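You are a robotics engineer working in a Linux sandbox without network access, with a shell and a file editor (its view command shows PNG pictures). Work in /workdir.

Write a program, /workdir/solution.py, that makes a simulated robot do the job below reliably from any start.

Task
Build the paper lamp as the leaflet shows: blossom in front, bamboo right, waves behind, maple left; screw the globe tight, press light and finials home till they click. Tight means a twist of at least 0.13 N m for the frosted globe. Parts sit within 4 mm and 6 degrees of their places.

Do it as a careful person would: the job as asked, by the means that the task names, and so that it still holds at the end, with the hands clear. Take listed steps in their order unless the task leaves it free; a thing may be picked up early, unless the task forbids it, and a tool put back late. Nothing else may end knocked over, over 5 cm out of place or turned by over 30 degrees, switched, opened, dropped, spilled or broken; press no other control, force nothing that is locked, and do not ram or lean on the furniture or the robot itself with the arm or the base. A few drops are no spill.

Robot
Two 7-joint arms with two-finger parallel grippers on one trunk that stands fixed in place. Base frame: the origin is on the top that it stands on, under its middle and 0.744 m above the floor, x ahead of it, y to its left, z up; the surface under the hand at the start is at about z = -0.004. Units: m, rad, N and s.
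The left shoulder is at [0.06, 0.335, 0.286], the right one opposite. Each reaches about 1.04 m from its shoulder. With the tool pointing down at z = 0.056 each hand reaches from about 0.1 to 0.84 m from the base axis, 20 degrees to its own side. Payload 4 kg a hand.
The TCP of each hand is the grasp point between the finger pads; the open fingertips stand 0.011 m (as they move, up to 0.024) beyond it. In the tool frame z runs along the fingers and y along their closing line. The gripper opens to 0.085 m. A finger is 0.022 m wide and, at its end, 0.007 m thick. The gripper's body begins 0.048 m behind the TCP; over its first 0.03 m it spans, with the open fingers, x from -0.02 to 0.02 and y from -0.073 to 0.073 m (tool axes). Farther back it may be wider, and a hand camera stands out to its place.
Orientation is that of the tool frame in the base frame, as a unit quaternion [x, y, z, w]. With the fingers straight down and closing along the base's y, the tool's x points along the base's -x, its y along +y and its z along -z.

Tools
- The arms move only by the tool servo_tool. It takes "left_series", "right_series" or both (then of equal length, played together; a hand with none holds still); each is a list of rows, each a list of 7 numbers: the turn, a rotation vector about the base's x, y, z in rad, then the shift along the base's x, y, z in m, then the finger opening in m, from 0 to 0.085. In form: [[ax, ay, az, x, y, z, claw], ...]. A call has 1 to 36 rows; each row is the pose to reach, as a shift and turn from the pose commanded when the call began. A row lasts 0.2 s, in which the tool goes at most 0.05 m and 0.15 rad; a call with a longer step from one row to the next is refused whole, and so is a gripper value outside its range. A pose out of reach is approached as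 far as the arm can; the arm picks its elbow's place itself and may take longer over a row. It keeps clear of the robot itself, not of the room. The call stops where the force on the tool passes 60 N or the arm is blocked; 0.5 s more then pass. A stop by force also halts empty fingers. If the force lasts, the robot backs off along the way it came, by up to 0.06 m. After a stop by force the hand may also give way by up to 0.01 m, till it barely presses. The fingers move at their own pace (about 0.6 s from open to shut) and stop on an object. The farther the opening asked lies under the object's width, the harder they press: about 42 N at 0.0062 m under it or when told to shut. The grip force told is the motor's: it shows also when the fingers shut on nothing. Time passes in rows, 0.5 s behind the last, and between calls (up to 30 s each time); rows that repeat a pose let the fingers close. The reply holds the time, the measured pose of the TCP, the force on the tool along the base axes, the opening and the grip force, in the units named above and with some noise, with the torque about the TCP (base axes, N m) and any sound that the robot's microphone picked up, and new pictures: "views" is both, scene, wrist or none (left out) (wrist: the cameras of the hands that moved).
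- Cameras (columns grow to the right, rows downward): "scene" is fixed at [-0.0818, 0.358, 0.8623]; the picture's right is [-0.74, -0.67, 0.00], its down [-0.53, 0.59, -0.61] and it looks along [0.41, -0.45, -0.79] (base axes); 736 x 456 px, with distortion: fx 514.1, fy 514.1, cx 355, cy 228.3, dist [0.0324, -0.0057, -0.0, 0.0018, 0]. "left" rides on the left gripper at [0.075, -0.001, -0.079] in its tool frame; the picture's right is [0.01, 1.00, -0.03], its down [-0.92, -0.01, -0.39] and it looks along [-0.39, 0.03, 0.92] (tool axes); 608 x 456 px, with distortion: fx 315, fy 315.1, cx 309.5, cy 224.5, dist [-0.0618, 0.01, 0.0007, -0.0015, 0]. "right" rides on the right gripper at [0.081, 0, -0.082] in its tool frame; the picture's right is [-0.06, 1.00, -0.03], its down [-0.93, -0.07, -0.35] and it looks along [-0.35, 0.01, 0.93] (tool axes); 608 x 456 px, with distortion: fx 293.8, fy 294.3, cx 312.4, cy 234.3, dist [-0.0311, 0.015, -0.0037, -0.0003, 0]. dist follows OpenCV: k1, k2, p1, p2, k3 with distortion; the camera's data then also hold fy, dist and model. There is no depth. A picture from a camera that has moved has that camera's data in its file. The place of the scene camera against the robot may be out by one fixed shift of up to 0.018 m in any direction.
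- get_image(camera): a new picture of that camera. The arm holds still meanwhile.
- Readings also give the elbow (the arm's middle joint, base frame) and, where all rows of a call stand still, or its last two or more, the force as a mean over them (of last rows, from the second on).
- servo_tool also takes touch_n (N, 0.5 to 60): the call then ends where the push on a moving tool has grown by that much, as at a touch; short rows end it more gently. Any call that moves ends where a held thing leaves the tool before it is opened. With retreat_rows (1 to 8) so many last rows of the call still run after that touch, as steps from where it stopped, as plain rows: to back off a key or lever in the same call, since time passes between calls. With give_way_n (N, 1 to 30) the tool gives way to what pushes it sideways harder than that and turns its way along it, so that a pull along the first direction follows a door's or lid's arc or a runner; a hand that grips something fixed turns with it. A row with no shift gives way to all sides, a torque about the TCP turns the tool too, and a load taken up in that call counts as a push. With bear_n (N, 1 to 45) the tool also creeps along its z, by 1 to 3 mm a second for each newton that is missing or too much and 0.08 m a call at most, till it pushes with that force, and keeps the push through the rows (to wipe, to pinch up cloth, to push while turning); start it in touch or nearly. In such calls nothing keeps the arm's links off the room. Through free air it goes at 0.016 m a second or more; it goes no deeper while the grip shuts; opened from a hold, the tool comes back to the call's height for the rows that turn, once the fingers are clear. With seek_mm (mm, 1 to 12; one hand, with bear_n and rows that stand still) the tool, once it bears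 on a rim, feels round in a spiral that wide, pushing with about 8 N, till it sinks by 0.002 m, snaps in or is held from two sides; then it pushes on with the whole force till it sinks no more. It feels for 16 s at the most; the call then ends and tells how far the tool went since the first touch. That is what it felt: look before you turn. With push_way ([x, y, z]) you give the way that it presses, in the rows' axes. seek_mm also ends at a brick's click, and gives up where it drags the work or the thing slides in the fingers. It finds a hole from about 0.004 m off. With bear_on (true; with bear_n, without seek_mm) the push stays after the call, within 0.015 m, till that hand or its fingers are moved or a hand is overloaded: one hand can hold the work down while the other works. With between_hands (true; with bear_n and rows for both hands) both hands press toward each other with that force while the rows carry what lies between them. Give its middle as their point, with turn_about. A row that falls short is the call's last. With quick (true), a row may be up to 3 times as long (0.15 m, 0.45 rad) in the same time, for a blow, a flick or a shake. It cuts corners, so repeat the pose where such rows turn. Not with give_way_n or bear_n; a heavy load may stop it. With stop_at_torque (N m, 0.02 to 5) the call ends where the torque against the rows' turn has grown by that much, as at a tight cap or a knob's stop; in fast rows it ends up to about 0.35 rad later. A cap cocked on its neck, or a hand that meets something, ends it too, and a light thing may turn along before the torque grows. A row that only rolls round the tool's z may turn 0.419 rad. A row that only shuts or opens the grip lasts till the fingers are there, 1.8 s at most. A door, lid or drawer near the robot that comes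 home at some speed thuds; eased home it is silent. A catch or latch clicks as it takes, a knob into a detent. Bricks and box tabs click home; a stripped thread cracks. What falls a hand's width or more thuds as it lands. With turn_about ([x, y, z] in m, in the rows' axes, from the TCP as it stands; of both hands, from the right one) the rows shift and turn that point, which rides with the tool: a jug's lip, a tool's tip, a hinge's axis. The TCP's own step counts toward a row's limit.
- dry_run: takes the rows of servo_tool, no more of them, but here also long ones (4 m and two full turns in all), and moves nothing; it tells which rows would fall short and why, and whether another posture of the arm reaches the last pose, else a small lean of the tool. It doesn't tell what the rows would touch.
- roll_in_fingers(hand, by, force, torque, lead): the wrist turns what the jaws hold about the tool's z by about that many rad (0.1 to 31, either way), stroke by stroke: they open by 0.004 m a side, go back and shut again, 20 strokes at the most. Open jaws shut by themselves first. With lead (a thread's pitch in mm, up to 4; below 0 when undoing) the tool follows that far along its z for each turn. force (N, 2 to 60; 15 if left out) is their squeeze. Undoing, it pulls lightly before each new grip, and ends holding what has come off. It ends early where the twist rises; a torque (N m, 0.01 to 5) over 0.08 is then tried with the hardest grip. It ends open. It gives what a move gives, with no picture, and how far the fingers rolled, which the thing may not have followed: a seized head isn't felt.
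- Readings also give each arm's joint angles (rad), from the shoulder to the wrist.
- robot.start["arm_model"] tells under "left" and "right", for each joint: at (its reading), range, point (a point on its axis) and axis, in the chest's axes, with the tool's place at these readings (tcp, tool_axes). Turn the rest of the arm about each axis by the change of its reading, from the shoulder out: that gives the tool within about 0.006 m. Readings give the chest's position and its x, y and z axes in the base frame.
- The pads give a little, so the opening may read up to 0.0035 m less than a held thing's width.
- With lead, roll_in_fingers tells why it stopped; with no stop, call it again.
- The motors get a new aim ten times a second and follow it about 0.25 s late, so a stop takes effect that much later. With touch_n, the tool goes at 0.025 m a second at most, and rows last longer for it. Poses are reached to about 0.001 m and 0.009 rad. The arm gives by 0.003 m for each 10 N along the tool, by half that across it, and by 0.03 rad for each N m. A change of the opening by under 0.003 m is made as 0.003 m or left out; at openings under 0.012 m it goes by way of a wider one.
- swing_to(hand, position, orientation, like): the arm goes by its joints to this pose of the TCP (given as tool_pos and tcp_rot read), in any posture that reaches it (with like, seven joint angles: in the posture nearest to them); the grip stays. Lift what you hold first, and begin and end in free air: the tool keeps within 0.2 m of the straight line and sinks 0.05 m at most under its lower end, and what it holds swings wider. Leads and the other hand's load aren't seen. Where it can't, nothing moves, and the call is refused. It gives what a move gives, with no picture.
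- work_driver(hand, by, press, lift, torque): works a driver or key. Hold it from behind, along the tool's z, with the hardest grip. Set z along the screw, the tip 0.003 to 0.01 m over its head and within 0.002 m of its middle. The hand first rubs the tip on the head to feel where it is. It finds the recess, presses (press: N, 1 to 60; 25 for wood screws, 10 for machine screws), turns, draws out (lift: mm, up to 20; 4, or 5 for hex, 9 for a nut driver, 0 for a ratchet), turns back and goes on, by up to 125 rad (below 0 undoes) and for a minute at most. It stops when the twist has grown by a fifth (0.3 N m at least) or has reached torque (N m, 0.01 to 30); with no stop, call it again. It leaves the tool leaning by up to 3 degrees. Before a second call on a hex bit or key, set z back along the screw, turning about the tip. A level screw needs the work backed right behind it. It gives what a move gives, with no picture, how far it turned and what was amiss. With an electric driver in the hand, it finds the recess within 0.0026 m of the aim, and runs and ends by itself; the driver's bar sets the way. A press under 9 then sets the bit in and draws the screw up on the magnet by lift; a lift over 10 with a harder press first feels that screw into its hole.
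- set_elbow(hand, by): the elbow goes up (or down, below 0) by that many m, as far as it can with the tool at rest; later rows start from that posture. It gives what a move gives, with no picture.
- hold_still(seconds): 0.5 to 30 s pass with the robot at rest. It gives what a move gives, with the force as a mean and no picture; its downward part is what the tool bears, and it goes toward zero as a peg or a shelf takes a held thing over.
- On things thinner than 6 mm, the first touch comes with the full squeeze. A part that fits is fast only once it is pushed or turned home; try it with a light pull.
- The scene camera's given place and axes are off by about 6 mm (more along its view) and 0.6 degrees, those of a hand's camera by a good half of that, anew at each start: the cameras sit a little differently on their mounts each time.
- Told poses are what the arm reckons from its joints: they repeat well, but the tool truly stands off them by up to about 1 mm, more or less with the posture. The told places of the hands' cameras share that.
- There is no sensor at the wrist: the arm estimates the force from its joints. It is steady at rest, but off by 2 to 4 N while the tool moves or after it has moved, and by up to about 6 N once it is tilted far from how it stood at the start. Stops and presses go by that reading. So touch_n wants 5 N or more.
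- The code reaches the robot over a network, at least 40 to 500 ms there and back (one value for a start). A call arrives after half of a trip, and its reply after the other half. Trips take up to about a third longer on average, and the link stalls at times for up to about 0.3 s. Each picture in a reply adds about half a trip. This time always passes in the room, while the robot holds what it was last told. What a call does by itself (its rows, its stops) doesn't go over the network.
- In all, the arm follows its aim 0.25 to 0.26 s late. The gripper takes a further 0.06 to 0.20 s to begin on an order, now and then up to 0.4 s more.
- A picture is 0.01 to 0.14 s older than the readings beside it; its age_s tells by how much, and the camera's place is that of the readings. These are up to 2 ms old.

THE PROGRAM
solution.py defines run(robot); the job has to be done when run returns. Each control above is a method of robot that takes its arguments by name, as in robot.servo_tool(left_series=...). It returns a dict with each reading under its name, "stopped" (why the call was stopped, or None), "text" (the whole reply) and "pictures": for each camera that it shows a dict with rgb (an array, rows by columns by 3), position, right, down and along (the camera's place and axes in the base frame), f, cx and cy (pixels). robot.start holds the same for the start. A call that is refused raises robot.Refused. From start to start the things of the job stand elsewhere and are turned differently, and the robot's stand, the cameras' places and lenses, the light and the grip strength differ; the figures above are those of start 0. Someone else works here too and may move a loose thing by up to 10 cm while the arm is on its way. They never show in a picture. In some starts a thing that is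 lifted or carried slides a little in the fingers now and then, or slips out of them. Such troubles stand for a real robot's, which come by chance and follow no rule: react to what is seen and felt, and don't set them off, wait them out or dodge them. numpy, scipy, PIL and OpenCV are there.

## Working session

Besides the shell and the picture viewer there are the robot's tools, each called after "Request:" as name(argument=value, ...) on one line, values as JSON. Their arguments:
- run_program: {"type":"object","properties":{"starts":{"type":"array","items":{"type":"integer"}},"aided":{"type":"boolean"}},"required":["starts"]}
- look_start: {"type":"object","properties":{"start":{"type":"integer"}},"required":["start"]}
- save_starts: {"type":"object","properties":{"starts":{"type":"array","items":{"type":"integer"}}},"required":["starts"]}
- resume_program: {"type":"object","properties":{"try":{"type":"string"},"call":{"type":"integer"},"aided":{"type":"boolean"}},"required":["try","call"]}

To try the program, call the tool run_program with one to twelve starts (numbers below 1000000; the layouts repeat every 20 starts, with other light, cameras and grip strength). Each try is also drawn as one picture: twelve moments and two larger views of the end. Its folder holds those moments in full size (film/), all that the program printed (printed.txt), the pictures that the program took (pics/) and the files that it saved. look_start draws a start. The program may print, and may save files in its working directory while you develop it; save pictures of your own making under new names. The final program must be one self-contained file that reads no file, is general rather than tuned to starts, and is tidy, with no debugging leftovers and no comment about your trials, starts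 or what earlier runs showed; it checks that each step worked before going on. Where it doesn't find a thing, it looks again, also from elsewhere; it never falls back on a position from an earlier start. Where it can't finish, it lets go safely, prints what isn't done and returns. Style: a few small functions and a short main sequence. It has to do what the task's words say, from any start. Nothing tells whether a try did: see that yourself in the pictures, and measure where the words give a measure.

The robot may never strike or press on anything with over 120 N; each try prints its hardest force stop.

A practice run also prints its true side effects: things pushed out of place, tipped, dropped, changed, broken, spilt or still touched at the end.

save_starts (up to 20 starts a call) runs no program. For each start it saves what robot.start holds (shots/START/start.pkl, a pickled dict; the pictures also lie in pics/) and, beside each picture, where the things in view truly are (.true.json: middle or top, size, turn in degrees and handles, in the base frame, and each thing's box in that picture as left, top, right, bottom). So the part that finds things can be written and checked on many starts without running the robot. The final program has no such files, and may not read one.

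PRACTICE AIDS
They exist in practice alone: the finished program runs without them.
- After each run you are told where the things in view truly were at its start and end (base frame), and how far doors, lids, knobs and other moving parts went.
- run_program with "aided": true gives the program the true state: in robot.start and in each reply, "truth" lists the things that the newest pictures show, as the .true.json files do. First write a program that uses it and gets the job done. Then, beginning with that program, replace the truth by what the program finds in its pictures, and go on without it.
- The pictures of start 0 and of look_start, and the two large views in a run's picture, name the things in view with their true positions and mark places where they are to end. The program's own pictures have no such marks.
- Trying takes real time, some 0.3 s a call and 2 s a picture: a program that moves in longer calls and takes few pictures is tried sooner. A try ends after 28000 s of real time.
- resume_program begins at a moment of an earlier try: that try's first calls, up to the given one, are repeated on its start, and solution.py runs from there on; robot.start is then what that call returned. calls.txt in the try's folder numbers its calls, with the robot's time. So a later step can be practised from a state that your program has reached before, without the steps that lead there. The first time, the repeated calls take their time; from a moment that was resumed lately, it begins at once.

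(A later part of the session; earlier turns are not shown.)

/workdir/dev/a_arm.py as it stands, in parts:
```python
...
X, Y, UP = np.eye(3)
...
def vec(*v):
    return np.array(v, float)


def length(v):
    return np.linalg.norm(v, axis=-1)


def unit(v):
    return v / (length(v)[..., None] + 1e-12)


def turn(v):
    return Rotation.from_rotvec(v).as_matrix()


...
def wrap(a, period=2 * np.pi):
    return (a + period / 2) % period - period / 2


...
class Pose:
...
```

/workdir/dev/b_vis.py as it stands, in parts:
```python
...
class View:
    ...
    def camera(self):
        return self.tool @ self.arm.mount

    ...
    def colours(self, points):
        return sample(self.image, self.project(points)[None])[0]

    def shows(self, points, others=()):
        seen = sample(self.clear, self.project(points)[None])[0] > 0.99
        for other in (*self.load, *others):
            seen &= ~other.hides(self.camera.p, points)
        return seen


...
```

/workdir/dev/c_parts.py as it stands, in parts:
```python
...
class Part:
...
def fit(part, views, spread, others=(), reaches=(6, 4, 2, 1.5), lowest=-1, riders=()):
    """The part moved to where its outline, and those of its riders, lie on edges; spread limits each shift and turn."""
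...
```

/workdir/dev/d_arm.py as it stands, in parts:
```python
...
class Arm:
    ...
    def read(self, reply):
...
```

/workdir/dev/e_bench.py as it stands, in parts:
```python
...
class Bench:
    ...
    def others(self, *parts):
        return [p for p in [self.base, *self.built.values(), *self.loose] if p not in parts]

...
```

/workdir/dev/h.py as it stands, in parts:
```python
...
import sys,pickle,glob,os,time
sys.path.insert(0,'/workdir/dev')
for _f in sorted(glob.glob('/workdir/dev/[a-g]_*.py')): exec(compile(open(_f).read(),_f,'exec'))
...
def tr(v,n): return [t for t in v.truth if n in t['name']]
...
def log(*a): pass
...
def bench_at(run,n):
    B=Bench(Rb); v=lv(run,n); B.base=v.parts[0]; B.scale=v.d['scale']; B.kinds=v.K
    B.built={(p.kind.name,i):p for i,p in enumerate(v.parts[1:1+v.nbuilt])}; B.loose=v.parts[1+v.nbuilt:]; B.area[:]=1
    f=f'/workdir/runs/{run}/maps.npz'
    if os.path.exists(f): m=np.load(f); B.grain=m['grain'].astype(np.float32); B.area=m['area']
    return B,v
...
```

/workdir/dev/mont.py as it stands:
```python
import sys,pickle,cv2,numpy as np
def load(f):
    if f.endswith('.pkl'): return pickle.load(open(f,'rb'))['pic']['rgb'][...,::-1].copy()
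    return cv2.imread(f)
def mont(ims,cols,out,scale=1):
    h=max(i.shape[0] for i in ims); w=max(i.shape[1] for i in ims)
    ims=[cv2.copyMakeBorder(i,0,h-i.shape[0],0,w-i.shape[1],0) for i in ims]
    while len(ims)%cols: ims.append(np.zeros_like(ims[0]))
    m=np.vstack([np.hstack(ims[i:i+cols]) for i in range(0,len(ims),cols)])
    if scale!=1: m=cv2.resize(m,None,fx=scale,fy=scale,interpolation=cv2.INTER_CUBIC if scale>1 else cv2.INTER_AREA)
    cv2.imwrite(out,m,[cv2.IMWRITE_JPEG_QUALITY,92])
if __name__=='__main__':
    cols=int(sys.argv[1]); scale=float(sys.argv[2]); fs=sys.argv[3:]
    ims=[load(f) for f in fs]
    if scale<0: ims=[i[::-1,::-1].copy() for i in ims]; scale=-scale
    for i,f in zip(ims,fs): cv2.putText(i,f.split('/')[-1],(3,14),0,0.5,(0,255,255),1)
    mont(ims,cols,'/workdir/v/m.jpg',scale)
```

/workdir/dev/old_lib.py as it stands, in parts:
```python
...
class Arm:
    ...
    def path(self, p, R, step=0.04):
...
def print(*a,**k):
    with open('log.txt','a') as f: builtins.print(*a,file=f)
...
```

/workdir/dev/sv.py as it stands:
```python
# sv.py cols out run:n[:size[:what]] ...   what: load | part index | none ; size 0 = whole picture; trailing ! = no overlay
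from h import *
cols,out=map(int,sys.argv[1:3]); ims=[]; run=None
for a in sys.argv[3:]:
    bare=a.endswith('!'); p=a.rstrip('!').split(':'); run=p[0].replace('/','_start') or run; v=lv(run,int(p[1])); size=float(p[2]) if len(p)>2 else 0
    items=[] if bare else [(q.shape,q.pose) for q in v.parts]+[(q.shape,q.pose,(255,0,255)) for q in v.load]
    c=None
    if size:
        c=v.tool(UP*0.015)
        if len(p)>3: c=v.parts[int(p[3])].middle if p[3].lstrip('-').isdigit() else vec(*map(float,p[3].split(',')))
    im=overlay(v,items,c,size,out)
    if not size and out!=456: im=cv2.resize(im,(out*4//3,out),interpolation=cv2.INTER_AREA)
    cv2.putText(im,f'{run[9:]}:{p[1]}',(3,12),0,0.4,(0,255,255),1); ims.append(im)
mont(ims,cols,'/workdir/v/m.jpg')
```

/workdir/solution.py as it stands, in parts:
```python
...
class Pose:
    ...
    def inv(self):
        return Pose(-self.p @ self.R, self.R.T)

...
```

View /workdir/v/m.jpg

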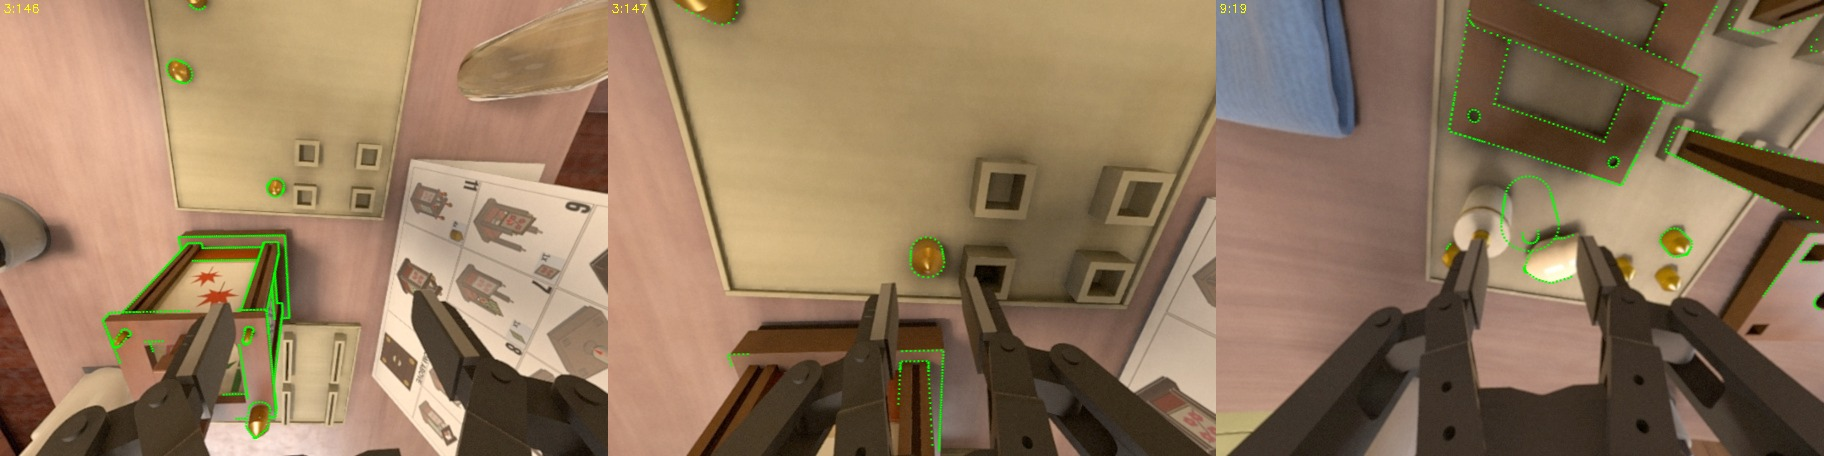

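```bash
cd /workdir
for s in 9 4 2 3 5 10 8 7 11 104; do echo == $s; dev/lg 018/$s | awk '/load light/{o=""} {o=o"\n"$0} /BUILT light/{print o; exit}' | grep -E 'snap|lower|press|BUILT' | cut -c1-110; done; awk '$2>370 && $2<510' runs/018_start4/calls.txt
```

```text
== 9
192 #28    > l [.255 -.104 .048] F [-1.5 -1.1 1.2] heard: snap|TOUCH
192 #28   lower [-.051 -.185 -.256]
199 #30 BUILT light [.567 .490 .358 .301] [.001 -.055 -.325] err[-.8 .1 .1] cpu 20.695
== 4
147 #21    > l [.228 -.057 .057] F [.8 -.8 3.2] heard: snap|TOUCH
147 #21   lower [-.3 -.2 -1.4]
155 #23 BUILT light [.523 .475 .297 .291] [-.026 .093 -.160] err[-.487 .337 .118] cpu 18.204
== 2
206 #25   lower [-.1 -.1 .8]
208 #25    > r [.258 -.101 .052] F [-2.4 -3.5 25.7] heard: snap
208 #25   press 25 [258.4 -100.7 52.4] [-2.4 -3.5 25.7]
215 #27 BUILT light [.551 .472 .321 .289] [.003 .056 -.208] err[-.266 .051 .408] cpu 16.888
== 3
252 #29   lower [.1 .4 5.6]
254 #29    > r [.332 -.070 .062] F [-6.3 -4.5 25.8] heard: snap
254 #29   press 25 [331.7 -69.8 62.4] [-6.3 -4.5 25.8]
261 #31 BUILT light [.539 .464 .307 .282] [.098 -.155 -.236] err[.4 .0 1.0] cpu 20.234
== 5
138 #21   lower [-.3 -.3 4.5]
140 #21    > l [.341 -.098 .055] F [-5.7 8.4 25.7] heard: snap
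140 #21   press 25 [341.3 -98.0 55.3] [-5.7 8.4 25.7]
147 #23 BUILT light [.570 .472 .331 .302] [.159 .031 -.346] err[-.198 .030 .267] cpu 19.154
== 10
231 #29   lower [.1 .2 5.7]
233 #29    > r [.295 -.069 .062] F [-2.3 -3.8 24.0] heard: snap
233 #29   press 25 [295.5 -68.7 62.4] [-2.3 -3.8 24.0]
240 #31 BUILT light [.532 .436 .296 .301] [.132 .099 -.268] err[.345 -.610 -.270] cpu 19.129
== 8
140 #19   lower [-.1 .3 4.3]
142 #19    > l [.327 -.196 .050] F [-5.0 9.3 24.8] heard: snap
142 #19   press 25 [327.0 -195.5 49.5] [-5.0 9.3 24.8]
148 #21 BUILT light [.547 .490 .336 .300] [-.011 -.069 -.177] err[1.2 .2 -.1] cpu 18.982
== 7
246 #29   lower [-.4 -.3 4.6]
248 #29    > r [.237 -.142 .053] F [-4.4 -2.9 19.8] heard: snap
248 #29   press 25 [236.8 -142.5 53.1] [-4.4 -2.9 19.8]
254 #31 BUILT light [.564 .522 .352 .277] [-.185 .059 -.052] err[.002 .280 -.007] cpu 20.305
== 11
144 #19   lower [-.1 -.3 5.3]
146 #19   press 25 [258.1 -202.8 57.3] [-4.1 8.9 20.5]
148 #19    > l [.258 -.203 .055] F [-6.0 13.8 34.0] heard: snap
148 #19   press 35 [257.8 -202.7 55.2] [-6.0 13.8 34.0]
157 #21 BUILT light [.574 .501 .325 .329] [.230 -.196 -.289] err[-.3 .7 .6] cpu 15.887
== 104
126 #21   lower [-.1 .1 6.2]
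128 #21   press 25 [224.5 -59.2 60.3] [-2.2 6.6 20.5]
130 #21    > l [.225 -.059 .057] F [-2.8 10.3 36.3] heard: snap
130 #21   press 35 [224.6 -59.2 57.4] [-2.8 10.3 36.3]
136 #23 BUILT light [.531 .456 .316 .335] [-.112 -.043 -.180] err[.453 -.313 .673] cpu 15.479
151 371.1 s servo_tool
152 374.4 s servo_tool
153 374.8 s get_image
154 377.0 s servo_tool
155 377.4 s get_image
156 379.1 s servo_tool
157 381.6 s servo_tool
158 445.1 s roll_in_fingers
159 475.9 s roll_in_fingers
160 495.7 s roll_in_fingers
161 497.8 s servo_tool
162 499.5 s servo_tool
163 501.1 s servo_tool
164 502.8 s servo_tool
165 504.5 s servo_tool
166 506.0 s servo_tool
167 507.4 s servo_tool
168 509.1 s servo_tool
```

```bash
cd /workdir; cat > dev/e8.py <<'E'
def run(robot):
    def S(rows, w, **k):
        r = robot.servo_tool(right_series=[[*map(float, x), w] for x in rows], **k)
        return r
    def tw(tag, step=0.03, n=5, **k):
        r = S([[0, 0, -step * i, 0, 0, 0] for i in range(1, n + 1)], 0.0, **k)
        print(tag, "M", r["right_moment"], "F", r["right_ft_force"], "p", r["right_tool_pos"], (r["stopped"] or "")[-70:], round(r["right_joint angles"][6], 2))
    def rel(back):
        r = S(np.zeros((2, 6)), 0.05); print("   open", r["right_moment"])
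        n = int(back / 0.14) + 1
        S([[0, 0, back * i / n, 0, 0, 0] for i in range(1, n + 1)], 0.05); r = S(np.zeros((2, 6)), 0.0); print("   shut", r["right_moment"])
    S(np.zeros((2, 6)), 0.0)
    tw("slow"); rel(0.15)
    tw("slow stop .13", 0.04, 12, stop_at_torque=0.13); rel(0.4)
    tw("fast stop .15", 0.3, 2, stop_at_torque=0.15); rel(0.6)
    S(np.zeros((6, 6)), 0.0, bear_n=25, push_way=[0, 0, -1]); tw("press25", bear_n=25, push_way=[0, 0, -1])
    tw("press25 stop .16", 0.04, 12, bear_n=25, push_way=[0, 0, -1], stop_at_torque=0.16)
    S([[0, 0, 0, 0.0015, 0, 0]] * 3, 0.0, bear_n=25, push_way=[0, 0, -1]); tw("press25+side", bear_n=25, push_way=[0, 0, -1])
    S([[0, 0, 0, -0.0015, 0, 0.006]] * 3, 0.0); rel(0.7)
    S([[0.04, 0, 0, 0, 0.002, 0]] * 3, 0.0); tw("tilt .04")
    S([[0.04, 0, 0, 0, 0.002, 0]] * 3, 0.0); tw("tilt .08")
    S([[-0.08, 0, 0, 0, -0.004, 0]] * 3, 0.0); rel(0.3)
    r = robot.get_image(camera="right"); print([(t["name"], t["centre"], t["yaw"], t["tilt"]) for t in r["truth"] if t["name"][-4:] in ("base", "ight", "lobe")])
E
(echo "import numpy as np"; cat dev/e8.py) > solution.py
```

```text
(no output)
```

Request:
resume_program(try="018_start4", call=160, aided=true)

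```text
start 4: the program ran to its end; ended at 547 s after 31 calls; force stops 0; side effects: andon globe is still touched; picture: runs/019_start4/film.png
truly, at the start (base frame, m): lamp base middle [0.227, -0.058, 0.012], turned 4.0 degrees; grooved post middle [0.411, 0.139, 0.092], turned 95.0 degrees; grooved post middle [0.415, 0.082, 0.092], turned 95.0 degrees; grooved post middle [0.333, 0.132, 0.092], turned 95.0 degrees; grooved post middle [0.338, 0.075, 0.092], turned 95.0 degrees; lacquered slat middle [0.208, -0.35, 0.019], turned 94.0 degrees; blossom panel middle [0.337, -0.34, 0.055], turned -86.0 degrees; lacquered slat middle [0.198, -0.222, 0.019], turned 94.0 degrees; bamboo panel middle [0.329, -0.212, 0.055], turned 94.0 degrees; lacquered slat middle [0.243, -0.338, 0.019], turned 93.0 degrees; wave panel middle [0.425, -0.333, 0.055], turned -86.0 degrees; lacquered slat middle [0.255, -0.217, 0.019], turned 94.0 degrees; maple panel middle [0.416, -0.205, 0.055], turned -86.0 degrees; top frame middle [0.361, 0.239, 0.026], turned 95.0 degrees; battery light middle [0.261, 0.246, 0.032], turned -72.0 degrees; frosted globe middle [0.257, 0.098, 0.02], turned -134.0 degrees
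truly, at the end (base frame, m): lamp base middle [0.226, -0.057, 0.012], turned 3.0 degrees; grooved post middle [0.411, 0.139, 0.092], turned 95.0 degrees; grooved post middle [0.415, 0.082, 0.092], turned 95.0 degrees; grooved post middle [0.333, 0.132, 0.092], turned 95.0 degrees; grooved post middle [0.338, 0.075, 0.092], turned 95.0 degrees; lacquered slat middle [0.208, -0.35, 0.019], turned 94.0 degrees; blossom panel middle [0.337, -0.34, 0.055], turned -86.0 degrees; lacquered slat middle [0.198, -0.222, 0.019], turned 94.0 degrees; bamboo panel middle [0.329, -0.212, 0.055], turned 94.0 degrees; lacquered slat middle [0.243, -0.338, 0.019], turned 93.0 degrees; wave panel middle [0.425, -0.333, 0.055], turned -86.0 degrees; lacquered slat middle [0.255, -0.217, 0.019], turned 94.0 degrees; maple panel middle [0.416, -0.205, 0.055], turned -86.0 degrees; top frame middle [0.362, 0.239, 0.026], turned 95.0 degrees; battery light middle [0.226, -0.057, 0.037], turned 48.0 degrees; frosted globe middle [0.227, -0.056, 0.082], turned -71.0 degrees
slow M [0.36, 0.11, 0.07] F [0.9, -0.8, 0.2] p [0.2257, -0.0581, 0.0977]  -2.81
   open [0.3, 0.1, -0.03]
   shut [0.36, 0.08, -0.12]
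slow stop .13 M [0.43, 0.16, -0.25] F [0.5, -0.6, -0.1] p [0.2263, -0.0581, 0.0975] e grew by the amount asked; the commanded pose is now the measured one -2.75
   open [0.44, 0.18, -0.11]
   shut [0.21, 0.42, -0.02]
fast stop .15 M [0.2, 0.16, -0.17] F [0.7, -1.6, 2.0] p [0.2261, -0.0583, 0.098]  -2.66
   open [0.26, 0.18, -0.26]
   shut [0.22, 0.26, -0.13]
press25 M [0.23, 0.37, 0.12] F [-1.8, -5.5, 24.3] p [0.2264, -0.0576, 0.0971]  -2.3
press25 stop .16 M [0.04, 0.12, -0.18] F [0.2, 0.4, 0.0] p [0.2264, -0.0576, 0.0972] e grew by the amount asked; the commanded pose is now the measured one -2.4
press25+side M [0.2, 0.19, 0.17] F [-5.3, -5.7, 28.3] p [0.227, -0.0575, 0.0972]  -2.5
   open [0.37, 0.17, -0.09]
   shut [0.2, 0.34, -0.18]
tilt .04 M [0.1, 0.25, 0.02] F [0.6, -4.1, 1.7] p [0.2259, -0.057, 0.0946]  -2.04
tilt .08 M [0.08, 0.18, 0.07] F [-0.3, -5.4, 2.2] p [0.2266, -0.0557, 0.0948]  -2.1
   open [0.26, 0.13, -0.19]
   shut [0.35, 0.08, -0.08]
[('lamp base', [0.226, -0.057, 0.012], 3.0, 0), ('battery light', [0.226, -0.057, 0.037], 48.0, 1), ('frosted globe', [0.227, -0.056, 0.082], -71.0, 1)]
```

```bash
cd /workdir; cat > dev/e8.py <<'E'
def run(robot):
    def S(rows, w, **k):
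        r = robot.servo_tool(right_series=[[*map(float, x), w] for x in rows], **k)
        return r
    from scipy.spatial.transform import Rotation as Ro
    p0, R0 = np.array(robot.start["right_tool_pos"]), Ro.from_quat(robot.start["right_tcp_rot"])
    def state():
        T = {t["name"][-4:]: t for t in robot.get_image(camera="right")["truth"]}
        return "rel", (T["lobe"]["yaw"] - T["ight"]["yaw"]) % 360, "light", T["ight"]["yaw"], "base", T["base"]["centre"], T["base"]["yaw"], T["base"]["tilt"]
    def tw(tag, step=0.03, n=8, **k):
        r = S([[0, 0, -step * i, 0, 0, 0] for i in range(1, n + 1)], 0.0, **k)
        o = S(np.zeros((2, 6)), 0.05)
        print(tag, "dM", np.round(np.subtract(r["right_moment"], o["right_moment"]), 2), "dF", np.round(np.subtract(r["right_ft_force"], o["right_ft_force"]), 1), *state())
        d = np.r_[(R0 * Ro.from_quat(o["right_tcp_rot"]).inv()).as_rotvec(), p0 - o["right_tool_pos"]]
        S([d * min(i, 8) / 8 for i in range(1, 11)], 0.05); S(np.zeros((2, 6)), 0.0)
    print(*state())
    S(np.zeros((2, 6)), 0.0)
    tw("slow"); tw("slow"); tw("medium", 0.14, 4); tw("fast", 0.4, 2)
    for f in (20, 40):
        P = dict(bear_n=f, push_way=[0, 0, -1])
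        S(np.zeros((6, 6)), 0.0, **P); tw(f"press{f}", **P)
    for a in (0.03, 0.06):
        S([[a, 0, 0, 0, -0.06 * a, 0]] * 3, 0.0); tw(f"tilt about light x {a}")
    for a in (0.04, 0.08):
        S([[a, 0, 0, 0, 0.05 * a, 0]] * 3, 0.0); tw(f"tilt+ x {a}")
    P = dict(bear_n=25, push_way=[0, 0.25, -1])
    S(np.zeros((6, 6)), 0.0, **P); tw(f"slant press", **P)
E
(echo "import numpy as np"; cat dev/e8.py) > solution.py
```

```text
(no output)
```

Request:
resume_program(try="018_start4", call=160, aided=true)

```text
start 4: the program ran to its end; ended at 612 s after 64 calls; force stops 0; side effects: andon globe is still touched; picture: runs/020_start4/film.png
truly, at the start (base frame, m): lamp base middle [0.227, -0.058, 0.012], turned 4.0 degrees; grooved post middle [0.411, 0.139, 0.092], turned 95.0 degrees; grooved post middle [0.415, 0.082, 0.092], turned 95.0 degrees; grooved post middle [0.333, 0.132, 0.092], turned 95.0 degrees; grooved post middle [0.338, 0.075, 0.092], turned 95.0 degrees; lacquered slat middle [0.208, -0.35, 0.019], turned 94.0 degrees; blossom panel middle [0.337, -0.34, 0.055], turned -86.0 degrees; lacquered slat middle [0.198, -0.222, 0.019], turned 94.0 degrees; bamboo panel middle [0.329, -0.212, 0.055], turned 94.0 degrees; lacquered slat middle [0.243, -0.338, 0.019], turned 93.0 degrees; wave panel middle [0.425, -0.333, 0.055], turned -86.0 degrees; lacquered slat middle [0.255, -0.217, 0.019], turned 94.0 degrees; maple panel middle [0.416, -0.205, 0.055], turned -86.0 degrees; top frame middle [0.361, 0.239, 0.026], turned 95.0 degrees; battery light middle [0.261, 0.246, 0.032], turned -72.0 degrees; frosted globe middle [0.257, 0.098, 0.02], turned -134.0 degrees
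truly, at the end (base frame, m): lamp base middle [0.225, -0.053, 0.012], turned 4.0 degrees; grooved post middle [0.411, 0.139, 0.092], turned 95.0 degrees; grooved post middle [0.415, 0.082, 0.092], turned 95.0 degrees; grooved post middle [0.333, 0.132, 0.092], turned 95.0 degrees; grooved post middle [0.338, 0.075, 0.092], turned 95.0 degrees; lacquered slat middle [0.208, -0.35, 0.019], turned 94.0 degrees; blossom panel middle [0.337, -0.34, 0.055], turned -86.0 degrees; lacquered slat middle [0.198, -0.222, 0.019], turned 94.0 degrees; bamboo panel middle [0.329, -0.212, 0.055], turned 94.0 degrees; lacquered slat middle [0.243, -0.338, 0.019], turned 93.0 degrees; wave panel middle [0.425, -0.333, 0.055], turned -86.0 degrees; lacquered slat middle [0.255, -0.217, 0.019], turned 94.0 degrees; maple panel middle [0.416, -0.205, 0.055], turned -86.0 degrees; top frame middle [0.362, 0.239, 0.026], turned 95.0 degrees; battery light middle [0.226, -0.053, 0.037], turned -62.0 degrees; frosted globe middle [0.227, -0.054, 0.082], turned 179.0 degrees
rel 248.0 light 127.0 base [0.226, -0.058, 0.012] 4.0 0
slow dM [ 0.02 -0.02  0.13] dF [ 0.4 -0.3  0. ] rel 247.0 light 114.0 base [0.226, -0.058, 0.012] 4.0 0
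slow dM [-0.04 -0.07  0.13] dF [-2.5  2.8  1.1] rel 248.0 light 100.0 base [0.226, -0.058, 0.012] 4.0 0
medium dM [-0.03 -0.02  0.12] dF [ 0.  -0.2  0.4] rel 247.0 light 69.0 base [0.226, -0.058, 0.012] 4.0 0
fast dM [ 0.03 -0.02  0.06] dF [-0.2  0.5  0.1] rel 247.0 light 23.0 base [0.226, -0.058, 0.012] 4.0 0
press20 dM [0.19 0.13 0.24] dF [-1.3 -2.8 19.9] rel 241.0 light 17.0 base [0.226, -0.058, 0.012] 4.0 0
press40 dM [-0.06  0.05  0.38] dF [-5.6 -6.7 40.2] rel 241.0 light 4.0 base [0.226, -0.058, 0.012] 4.0 0
tilt about light x 0.03 dM [-0.01  0.03  0.11] dF [-0.3  0.1  0.1] rel 240.0 light -9.0 base [0.226, -0.058, 0.012] 4.0 0
tilt about light x 0.06 dM [ 0.01 -0.17  0.17] dF [-2.2  2.4 -0.1] rel 241.0 light -23.0 base [0.226, -0.058, 0.012] 4.0 0
tilt+ x 0.04 dM [-0.44 -0.05  0.14] dF [ 1.3 -3.5  1.5] rel 241.0 light -36.0 base [0.226, -0.058, 0.012] 4.0 0
tilt+ x 0.08 dM [-0.46 -0.02  0.11] dF [ 1.1 -5.9  2.5] rel 241.0 light -49.0 base [0.225, -0.053, 0.012] 4.0 0
slant press dM [-0.39 -0.13  0.29] dF [-5.1 -4.7 24.6] rel 241.0 light -62.0 base [0.225, -0.053, 0.012] 4.0 0
```

```bash
cd /workdir/dev
cat > /tmp/y3.py <<'E'
import sys; sys.path.insert(0,'/workdir/dev')
src=open('/workdir/dev/t_yaw.py').read(); exec(src[:src.index("  rng=np")])
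def sq(post, views, others, we=1.0):
    yaws, shifts, score = np.radians(np.arange(0,90,1.5)), np.arange(-4, 4.1, 0.5) / 1000, 0
    turns = turn(np.outer(np.add.outer(yaws, np.arange(4) * np.pi / 2), UP)).reshape(-1, 4, 3, 3)
    s = post.shape.scale / 1000
    for view in views:
        eye = post.pose.inv(view.camera.p) * (1, 1, 0)
        side, steps = np.cross(UP, unit(eye)), np.arange(-0.025, 0.025, 0.0005)
        points = post.pose(np.outer(steps, side)[:, None] + np.outer(np.arange(45, 130, 6) * s, UP)).reshape(-1, 3)
        seen = view.shows(points, others).reshape(len(steps), -1)[20:-20].all(0)
        if seen.sum() < 3 or length(eye) < 0.04: continue
        tone = np.log(view.colours(points).sum(1)).reshape(len(steps), -1)[:, seen].mean(1)
        def at(x, y, more=0):
            p = turns @ vec(x, y, 0) * s
            t = p @ side / (1 - p @ eye / (eye @ eye))
            return t
        f = lambda t: np.interp(t[..., None] + shifts, steps, tone)
        c = at(9, 9); lo, hi = c.min(1), c.max(1)
        g = lambda t: np.interp(t[..., None] + shifts, steps, np.exp(tone - tone.max()))
        edges = np.abs(g(lo - .001) - g(lo + .001)) + np.abs(g(hi + .001) - g(hi - .001))
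        dip = np.minimum(f(at(9, -4.5)), f(at(9, 4.5))) - f(at(9, 0))
        facing = np.clip(4 * (turns[..., 0] @ unit(eye)) - 1, 0, 1)
        score = score + seen.sum() * (we * edges + (dip * facing[..., None]).sum(1)).max(1)
    return np.degrees(yaws[np.argmax(score)])
rng=np.random.default_rng(0)
for we in (1,2,4):
  R={}
  for tag,run,p,vs,o,t in cases:
    if tag=='survey': vs=sorted(vs,key=lambda v:length(v.camera.p-p.middle))[:5]
    T=min([t for x in vs for t in tr(x,'post')],key=lambda t:length(p.middle-t['centre']))
    q=Part(p.kind,p.pose@Pose(rng.normal(0,.001,3)*(1,1,0)))
    e=wrap(T['yaw']-sq(q,vs,o,we)-np.degrees(np.arctan2(q.pose.R[1,0],q.pose.R[0,0])),90); R.setdefault(tag,[]).append(e)
    if abs(e)>4 and we==2 and tag!='others': print(tag,run,len(vs),round(e),(p.middle-T['centre'])*1000)
  for k,e in R.items(): print(we,k,len(e),np.sort(np.abs(e))[-6:].round(),'rms',np.std(e).round(1))
E
OPENBLAS_NUM_THREADS=1 python3 /tmp/y3.py
```

```text
1 survey 72 [5. 5. 5. 5. 6. 6.] rms 2.6
1 others 45 [ 9.  9. 11. 14. 15. 18.] rms 5.6
1 pair 15 [ 3.  3.  3.  6.  6. 10.] rms 3.5
1 close 15 [ 9. 10. 10. 11. 12. 16.] rms 7.6
1 three 15 [2. 2. 3. 4. 6. 7.] rms 2.4
pair 017_start0 1 8 [-0.67 -0.17 -0.5 ]
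pair 017_start104 1 9 [ 0.26 -0.36 -1.56]
three 017_start104 2 11 [ 0.26 -0.36 -1.56]
survey 017_start3 5 -4 [-1.01  0.27 -0.31]
survey 017_start3 5 4 [-0.21  0.59 -0.3 ]
pair 017_start7 1 -5 [-0.38  0.82 -0.09]
close 017_start7 1 9 [-0.38  0.82 -0.09]
three 017_start7 2 7 [-0.38  0.82 -0.09]
close 018_start104 1 7 [ 0.19 -0.3   0.38]
close 018_start11 1 -6 [-0.53  0.27  0.84]
close 018_start2 1 5 [-0.15 -0.25  0.65]
survey 018_start3 5 5 [-0.09  0.28  0.56]
close 018_start3 1 8 [-0.09  0.28  0.56]
survey 018_start4 5 5 [-0.15  0.9  -0.49]
survey 018_start8 5 -5 [0.99 0.68 0.35]
survey 018_start8 5 4 [0.92 0.85 0.58]
survey 018_start8 5 -4 [0.81 0.15 0.3 ]
close 018_start8 1 17 [0.99 0.68 0.35]
three 018_start8 3 5 [0.99 0.68 0.35]
survey 018_start9 5 -6 [-0.45  0.11  0.8 ]
2 survey 72 [4. 4. 5. 5. 5. 6.] rms 2.3
2 others 45 [ 8. 14. 14. 14. 16. 18.] rms 6.0
2 pair 15 [2. 3. 3. 5. 8. 9.] rms 3.6
2 close 15 [ 5.  6.  7.  8.  9. 17.] rms 5.2
2 three 15 [ 2.  3.  3.  5.  7. 11.] rms 3.4
4 survey 72 [3. 4. 4. 4. 5. 5.] rms 1.9
4 others 45 [10. 12. 14. 14. 15. 17.] rms 5.5
4 pair 15 [ 2.  3.  3.  5.  9. 10.] rms 3.6
4 close 15 [ 5.  6.  7.  9.  9. 16.] rms 5.5
4 three 15 [3. 3. 3. 3. 5. 7.] rms 2.4
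```

```bash
cd /workdir/dev; dev=1; ./lg 018/10 | awk '$1>625 && $1<676' | grep -vE 'swing|STATE'; cat > /tmp/c.py <<'E'
import sys; sys.path.insert(0,'/workdir/dev')
from h import *
import re
R={}
for d in sorted(glob.glob('../runs/018_*')):
    run=os.path.basename(d); L=open(d+'/log.txt').read(); m=re.findall(r'#(\d+) refit (\w+)',L)
    for (a,k),(b,_) in zip(m,m[1:]):
        if int(b)!=int(a)+1: continue
        B,v=bench_at(run,int(b)); p=min([p for p in B.loose if p.kind.name==k],key=lambda p:length(p.pose(p.kind.grip)-v.tool.p))
        if v.width>.08: continue
        s=fit(p,[v],(0.002,0.002,0.001,0,0,0.05),B.others(p)); T=tr(v,k); e=min([length(p.middle-t['centre']) for t in T]+[9]) 
        R.setdefault(k,[]).append((round(float(s.score),2),)+((run[9:],b,round(e*1000)) if .005<e<9 else ()))
for k in R: print(k,' '.join(str(x[0]) if len(x)==1 else str(x) for x in sorted(R[k])))
E
OPENBLAS_NUM_THREADS=1 python3 /tmp/c.py; cat t_conf.py
```

```text
633 #77   base .505 [-.144 .412 .008] err[-.346 -.174 .517]
635 #78   base .525 [-.111 -.171 .004] err[-.457 -.344 .521]
635 #78   load slat [-1.5 .0 .5] err[1.8 .5 -7.3]
635 #78   pin 0 .467 [.8 -.2 .0]
635 #78   pin 2 .297 [.313 .228 .009]
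641 #78    > l [.310 -.121 .216] F [-.5 .3 -3.1] TOUCH
641 #78   board TOUCH
641 #78 RETRY the slat caught on a post
644 #79   base .518 [-.247 .128 .006] err[-.7 -.2 .5]
645 #80   base .518 [-.135 -.061 .007] err[-.8 -.3 .5]
645 #80   load slat [-1.0 .0 -1.0] err[.9 .7 -7.2]
645 #80   pin 0 .489 [1.0 .0 .0]
645 #80   pin 2 .269 [.352 .519 .003]
652 #80    > l [.310 -.120 .216] F [.7 .2 -2.2] TOUCH
652 #80   board TOUCH
652 #80 RETRY the slat caught on a post
655 #81   base .507 [.217 -.215 .004] err[-.622 -.493 .538]
656 #82   base .522 [-.189 .003 .008] err[-.8 -.5 .5]
656 #82   load slat [-1.0 .0 -1.0] err[1.2 -.0 -6.9]
656 #82   pin 0 .399 [1.3 -.5 .0]
656 #82   pin 2 .291 [.116 -.566 .023]
664 #82   board None [-.6 .3 -20.7]
668 #82   board .101 [.8 -.1 -101.1]
675 #84   base .488 [.007 .160 .014] err[-.8 -.3 .6]
675 #84 BUILT slat [.325 .208 .165 .154] [-.001 .002 -.294] err[-.602 .131 .056] cpu 29.803
675 #84 STEP ('slat', 'waves')
675 #84 PLAN slat [.381 -.369 .022] 4.855 right [.0 .0 -1.0] .000 -> [.346 -.052 .102]
light (0.09, '9', '19', 29) 0.16 0.2 0.22 0.22 0.27 0.29 0.31 0.31 0.33 0.34 0.38 0.39 0.41 0.41 0.42 0.53 0.54
globe (0.04, '4', '26', 71) 0.14 0.25 0.25 0.27 0.29 0.31 0.32 0.38 0.38 0.4 0.41 0.42 0.43 0.43 0.45 0.46 0.49 0.49 0.49 0.51 0.56 0.59
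post (0.18, '2', '85', 11) 0.24 0.25 0.27 0.28 (0.28, '9', '54', 6) 0.3 0.31 0.32 0.32 0.32 0.33 0.33 0.33 0.34 0.34 0.35 0.35 0.35 (0.35, '4', '48', 6) 0.36 0.39 0.4 0.4 0.4 0.41 0.43 0.44 0.44 0.45 0.46 0.46 0.47 0.48 0.49 0.5 0.5 0.51 0.53 0.54 (0.54, '104', '82', 5) 0.55 0.57 0.57 0.58 0.59 0.59 0.6 0.63 0.68
slat 0.34 0.5 0.5 0.52 0.53 0.55 (0.56, '10', '76', 8) 0.61 0.64
panel 0.44 0.48 0.51 0.53 0.53 0.56 0.61 0.63
frame 0.32 0.32 0.44 0.45
finial 0.35 0.38 0.4 0.46 0.48 0.48 0.48 0.49 0.49 0.51 0.53
# survey views of a run -> find errors
from h import *
for run in sys.argv[1:]:
    run=run.replace('/','_start'); V=[lv(run,n) for n in range(1,17)]
    for side,names in (('right',("panel","slat")),('left',("post","frame","globe","light","finial"))):
        vs=[v for v in V if v.arm.side==side]
        for v in vs: v.arm=vs[-1].arm
        K=vs[-1].K; base=vs[-1].parts[0]; T=true_parts(vs); others=[base]; t0=time.time(); out=''
        grid=ground(base.pose.p+(0.04,0.23*(1 if side=='left' else -1),0),(0.28,0.27),CELL,base.pose.p[2]+TRAY)
        for name in names:
            for _ in range(K[name].count):
                p=find(K[name],vs,grid,others); others.append(p); c=[t for t in T if t[0]==name]; out+=f' {name[:2]}{p.score*100:.0f}'
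                if c and name!='finial':
                    t=min(c,key=lambda t:length(p.middle-t[2]['centre'])); e=length(p.middle-t[2]['centre'])*1000
                    a=wrap(np.degrees(np.arctan2(p.pose.R[1,0],p.pose.R[0,0]))-t[2]['yaw'],90) if K[name].period else 0
                    if e>1.8 or abs(a)>3: out+=f'(!{e:.1f},{a:.0f})'
        print(run,out,'%.0fs'%(time.time()-t0))
```

```bash
cd /workdir/dev; ./lg 018/10 'notice slat|refit slat|PLAN slat'; ./lg 018/3 'notice slat|refit slat'; python3 sv.py 3 500 018/10:74:0.13:.305,-.38,.02 018/10:75:0.13:.305,-.38,.02 018/10:76:0.13:.305,-.38,.02
```

```text
47 #8 notice slat [.381 -.369 .022] True .633 err[-.025 -.411 -.665]
47 #8 notice slat [.324 -.387 .022] True .654 err[-1.2 -.7 -.7]
47 #8 notice slat [.285 -.258 .022] True .602 err[-1.0 -.1 -.5]
47 #8 notice slat [.342 -.241 .022] True .586 err[-.7 .2 -1.0]
537 #66 PLAN slat [.324 -.387 .022] 1.518 right [.0 .0 -1.0] .000 -> [.243 -.084 .102]
551 #68 refit slat .389 [1.2 .9 -.1] .308 [1.4 1.2 .2] True err[-.0 .2 -.7]
554 #69 refit slat .495 [-1.1 -.9 -.1] .458 [-1.0 -1.0 .1] True err[-1.1 -.7 -.8]
591 #73 PLAN slat [.285 -.258 .022] 2.747 left [.0 .0 -1.0] .000 -> [.311 -.120 .102]
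617 #75 refit slat .477 [2.1 3.8 -6.2] .188 [2.0 8.3 .1] True err[1.1 3.8 -6.8]
620 #76 refit slat .432 [-1.7 -2.6 .1] .332 [-1.9 -4.0 6.0] True err[-.6 1.2 -6.7]
675 #84 PLAN slat [.381 -.369 .022] 4.855 right [.0 .0 -1.0] .000 -> [.346 -.052 .102]
689 #86 refit slat .430 [-.162 -.025 -.064] .388 [-.168 -.139 .171] True err[-.2 -.4 -.7]
692 #87 refit slat .472 [-.030 -.415 -.060] .474 [.301 .003 -.185] True err[-.2 -.9 -.8]
724 #91 PLAN slat [.342 -.241 .022] 5.077 right [.0 .0 -1.0] .000 -> [.279 -.017 .102]
729 #93 refit slat .373 [1.9 2.2 -.2] .250 [2.2 2.7 .3] True err[2.2 2.4 -1.1]
732 #94 refit slat .489 [-2.1 -2.3 -.2] .398 [-2.0 -2.4 .2] True err[.2 .1 -1.3]
57 #8 notice slat [.244 -.379 .023] True .608 err[.8 -.2 .3]
57 #8 notice slat [.307 -.389 .023] True .601 err[.049 -.165 .054]
57 #8 notice slat [.312 -.247 .023] True .455 err[-.324 -.687 -.117]
57 #8 notice slat [.268 -.242 .023] True .387 err[1.4 -.3 -.5]
674 #72 refit slat .396 [-.194 -.127 -.055] .171 [-.252 -.288 .243] True err[-.5 -.8 -.2]
676 #73 refit slat .504 [.554 .390 -.182] .318 [.541 .277 -.043] True err[.037 -.425 -.355]
718 #79 refit slat .449 [-.537 -.478 -.079] .221 [-.556 -.493 .052] True err[-.488 -.642 -.026]
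721 #80 refit slat .565 [.052 .188 -.036] .356 [.036 .055 .141] True err[-.436 -.455 -.062]
777 #86 refit slat .403 [-2.4 .9 -.1] .147 [-2.6 .6 .7] True err[-1.1 .6 -.5]
780 #87 refit slat .492 [.407 .213 -.097] .281 [.372 -.169 .490] True err[-.7 .8 -.6]
828 #93 refit slat .709 [-.215 .695 -.183] .711 [-.228 .668 -.265] True err[-.375 .485 .077]
830 #94 refit slat .550 [.106 .074 -.108] .504 [.118 .142 .002] True err[-.269 .559 -.031]
866 #97 refit slat .668 [1.0 .7 -.1] .625 [1.0 1.0 1.0] True err[-.2 -.7 -1.2]
868 #98 refit slat .602 [-.117 -.041 -.048] .589 [.0 .6 1.0] True err[-.3 -.7 -1.3]
```

```bash
cd /workdir/dev; python3 sv.py 3 450 018/10:74:0.12:.285,-.258,.02 018/10:75:0.12:.285,-.258,.02 018/10:76:0.12:.285,-.258,.02  018/10:92:0.12:.342,-.241,.02 018/10:93:0.12:.342,-.241,.02 018/10:94:0.12:.342,-.241,.02
```

```text
(no output)
```

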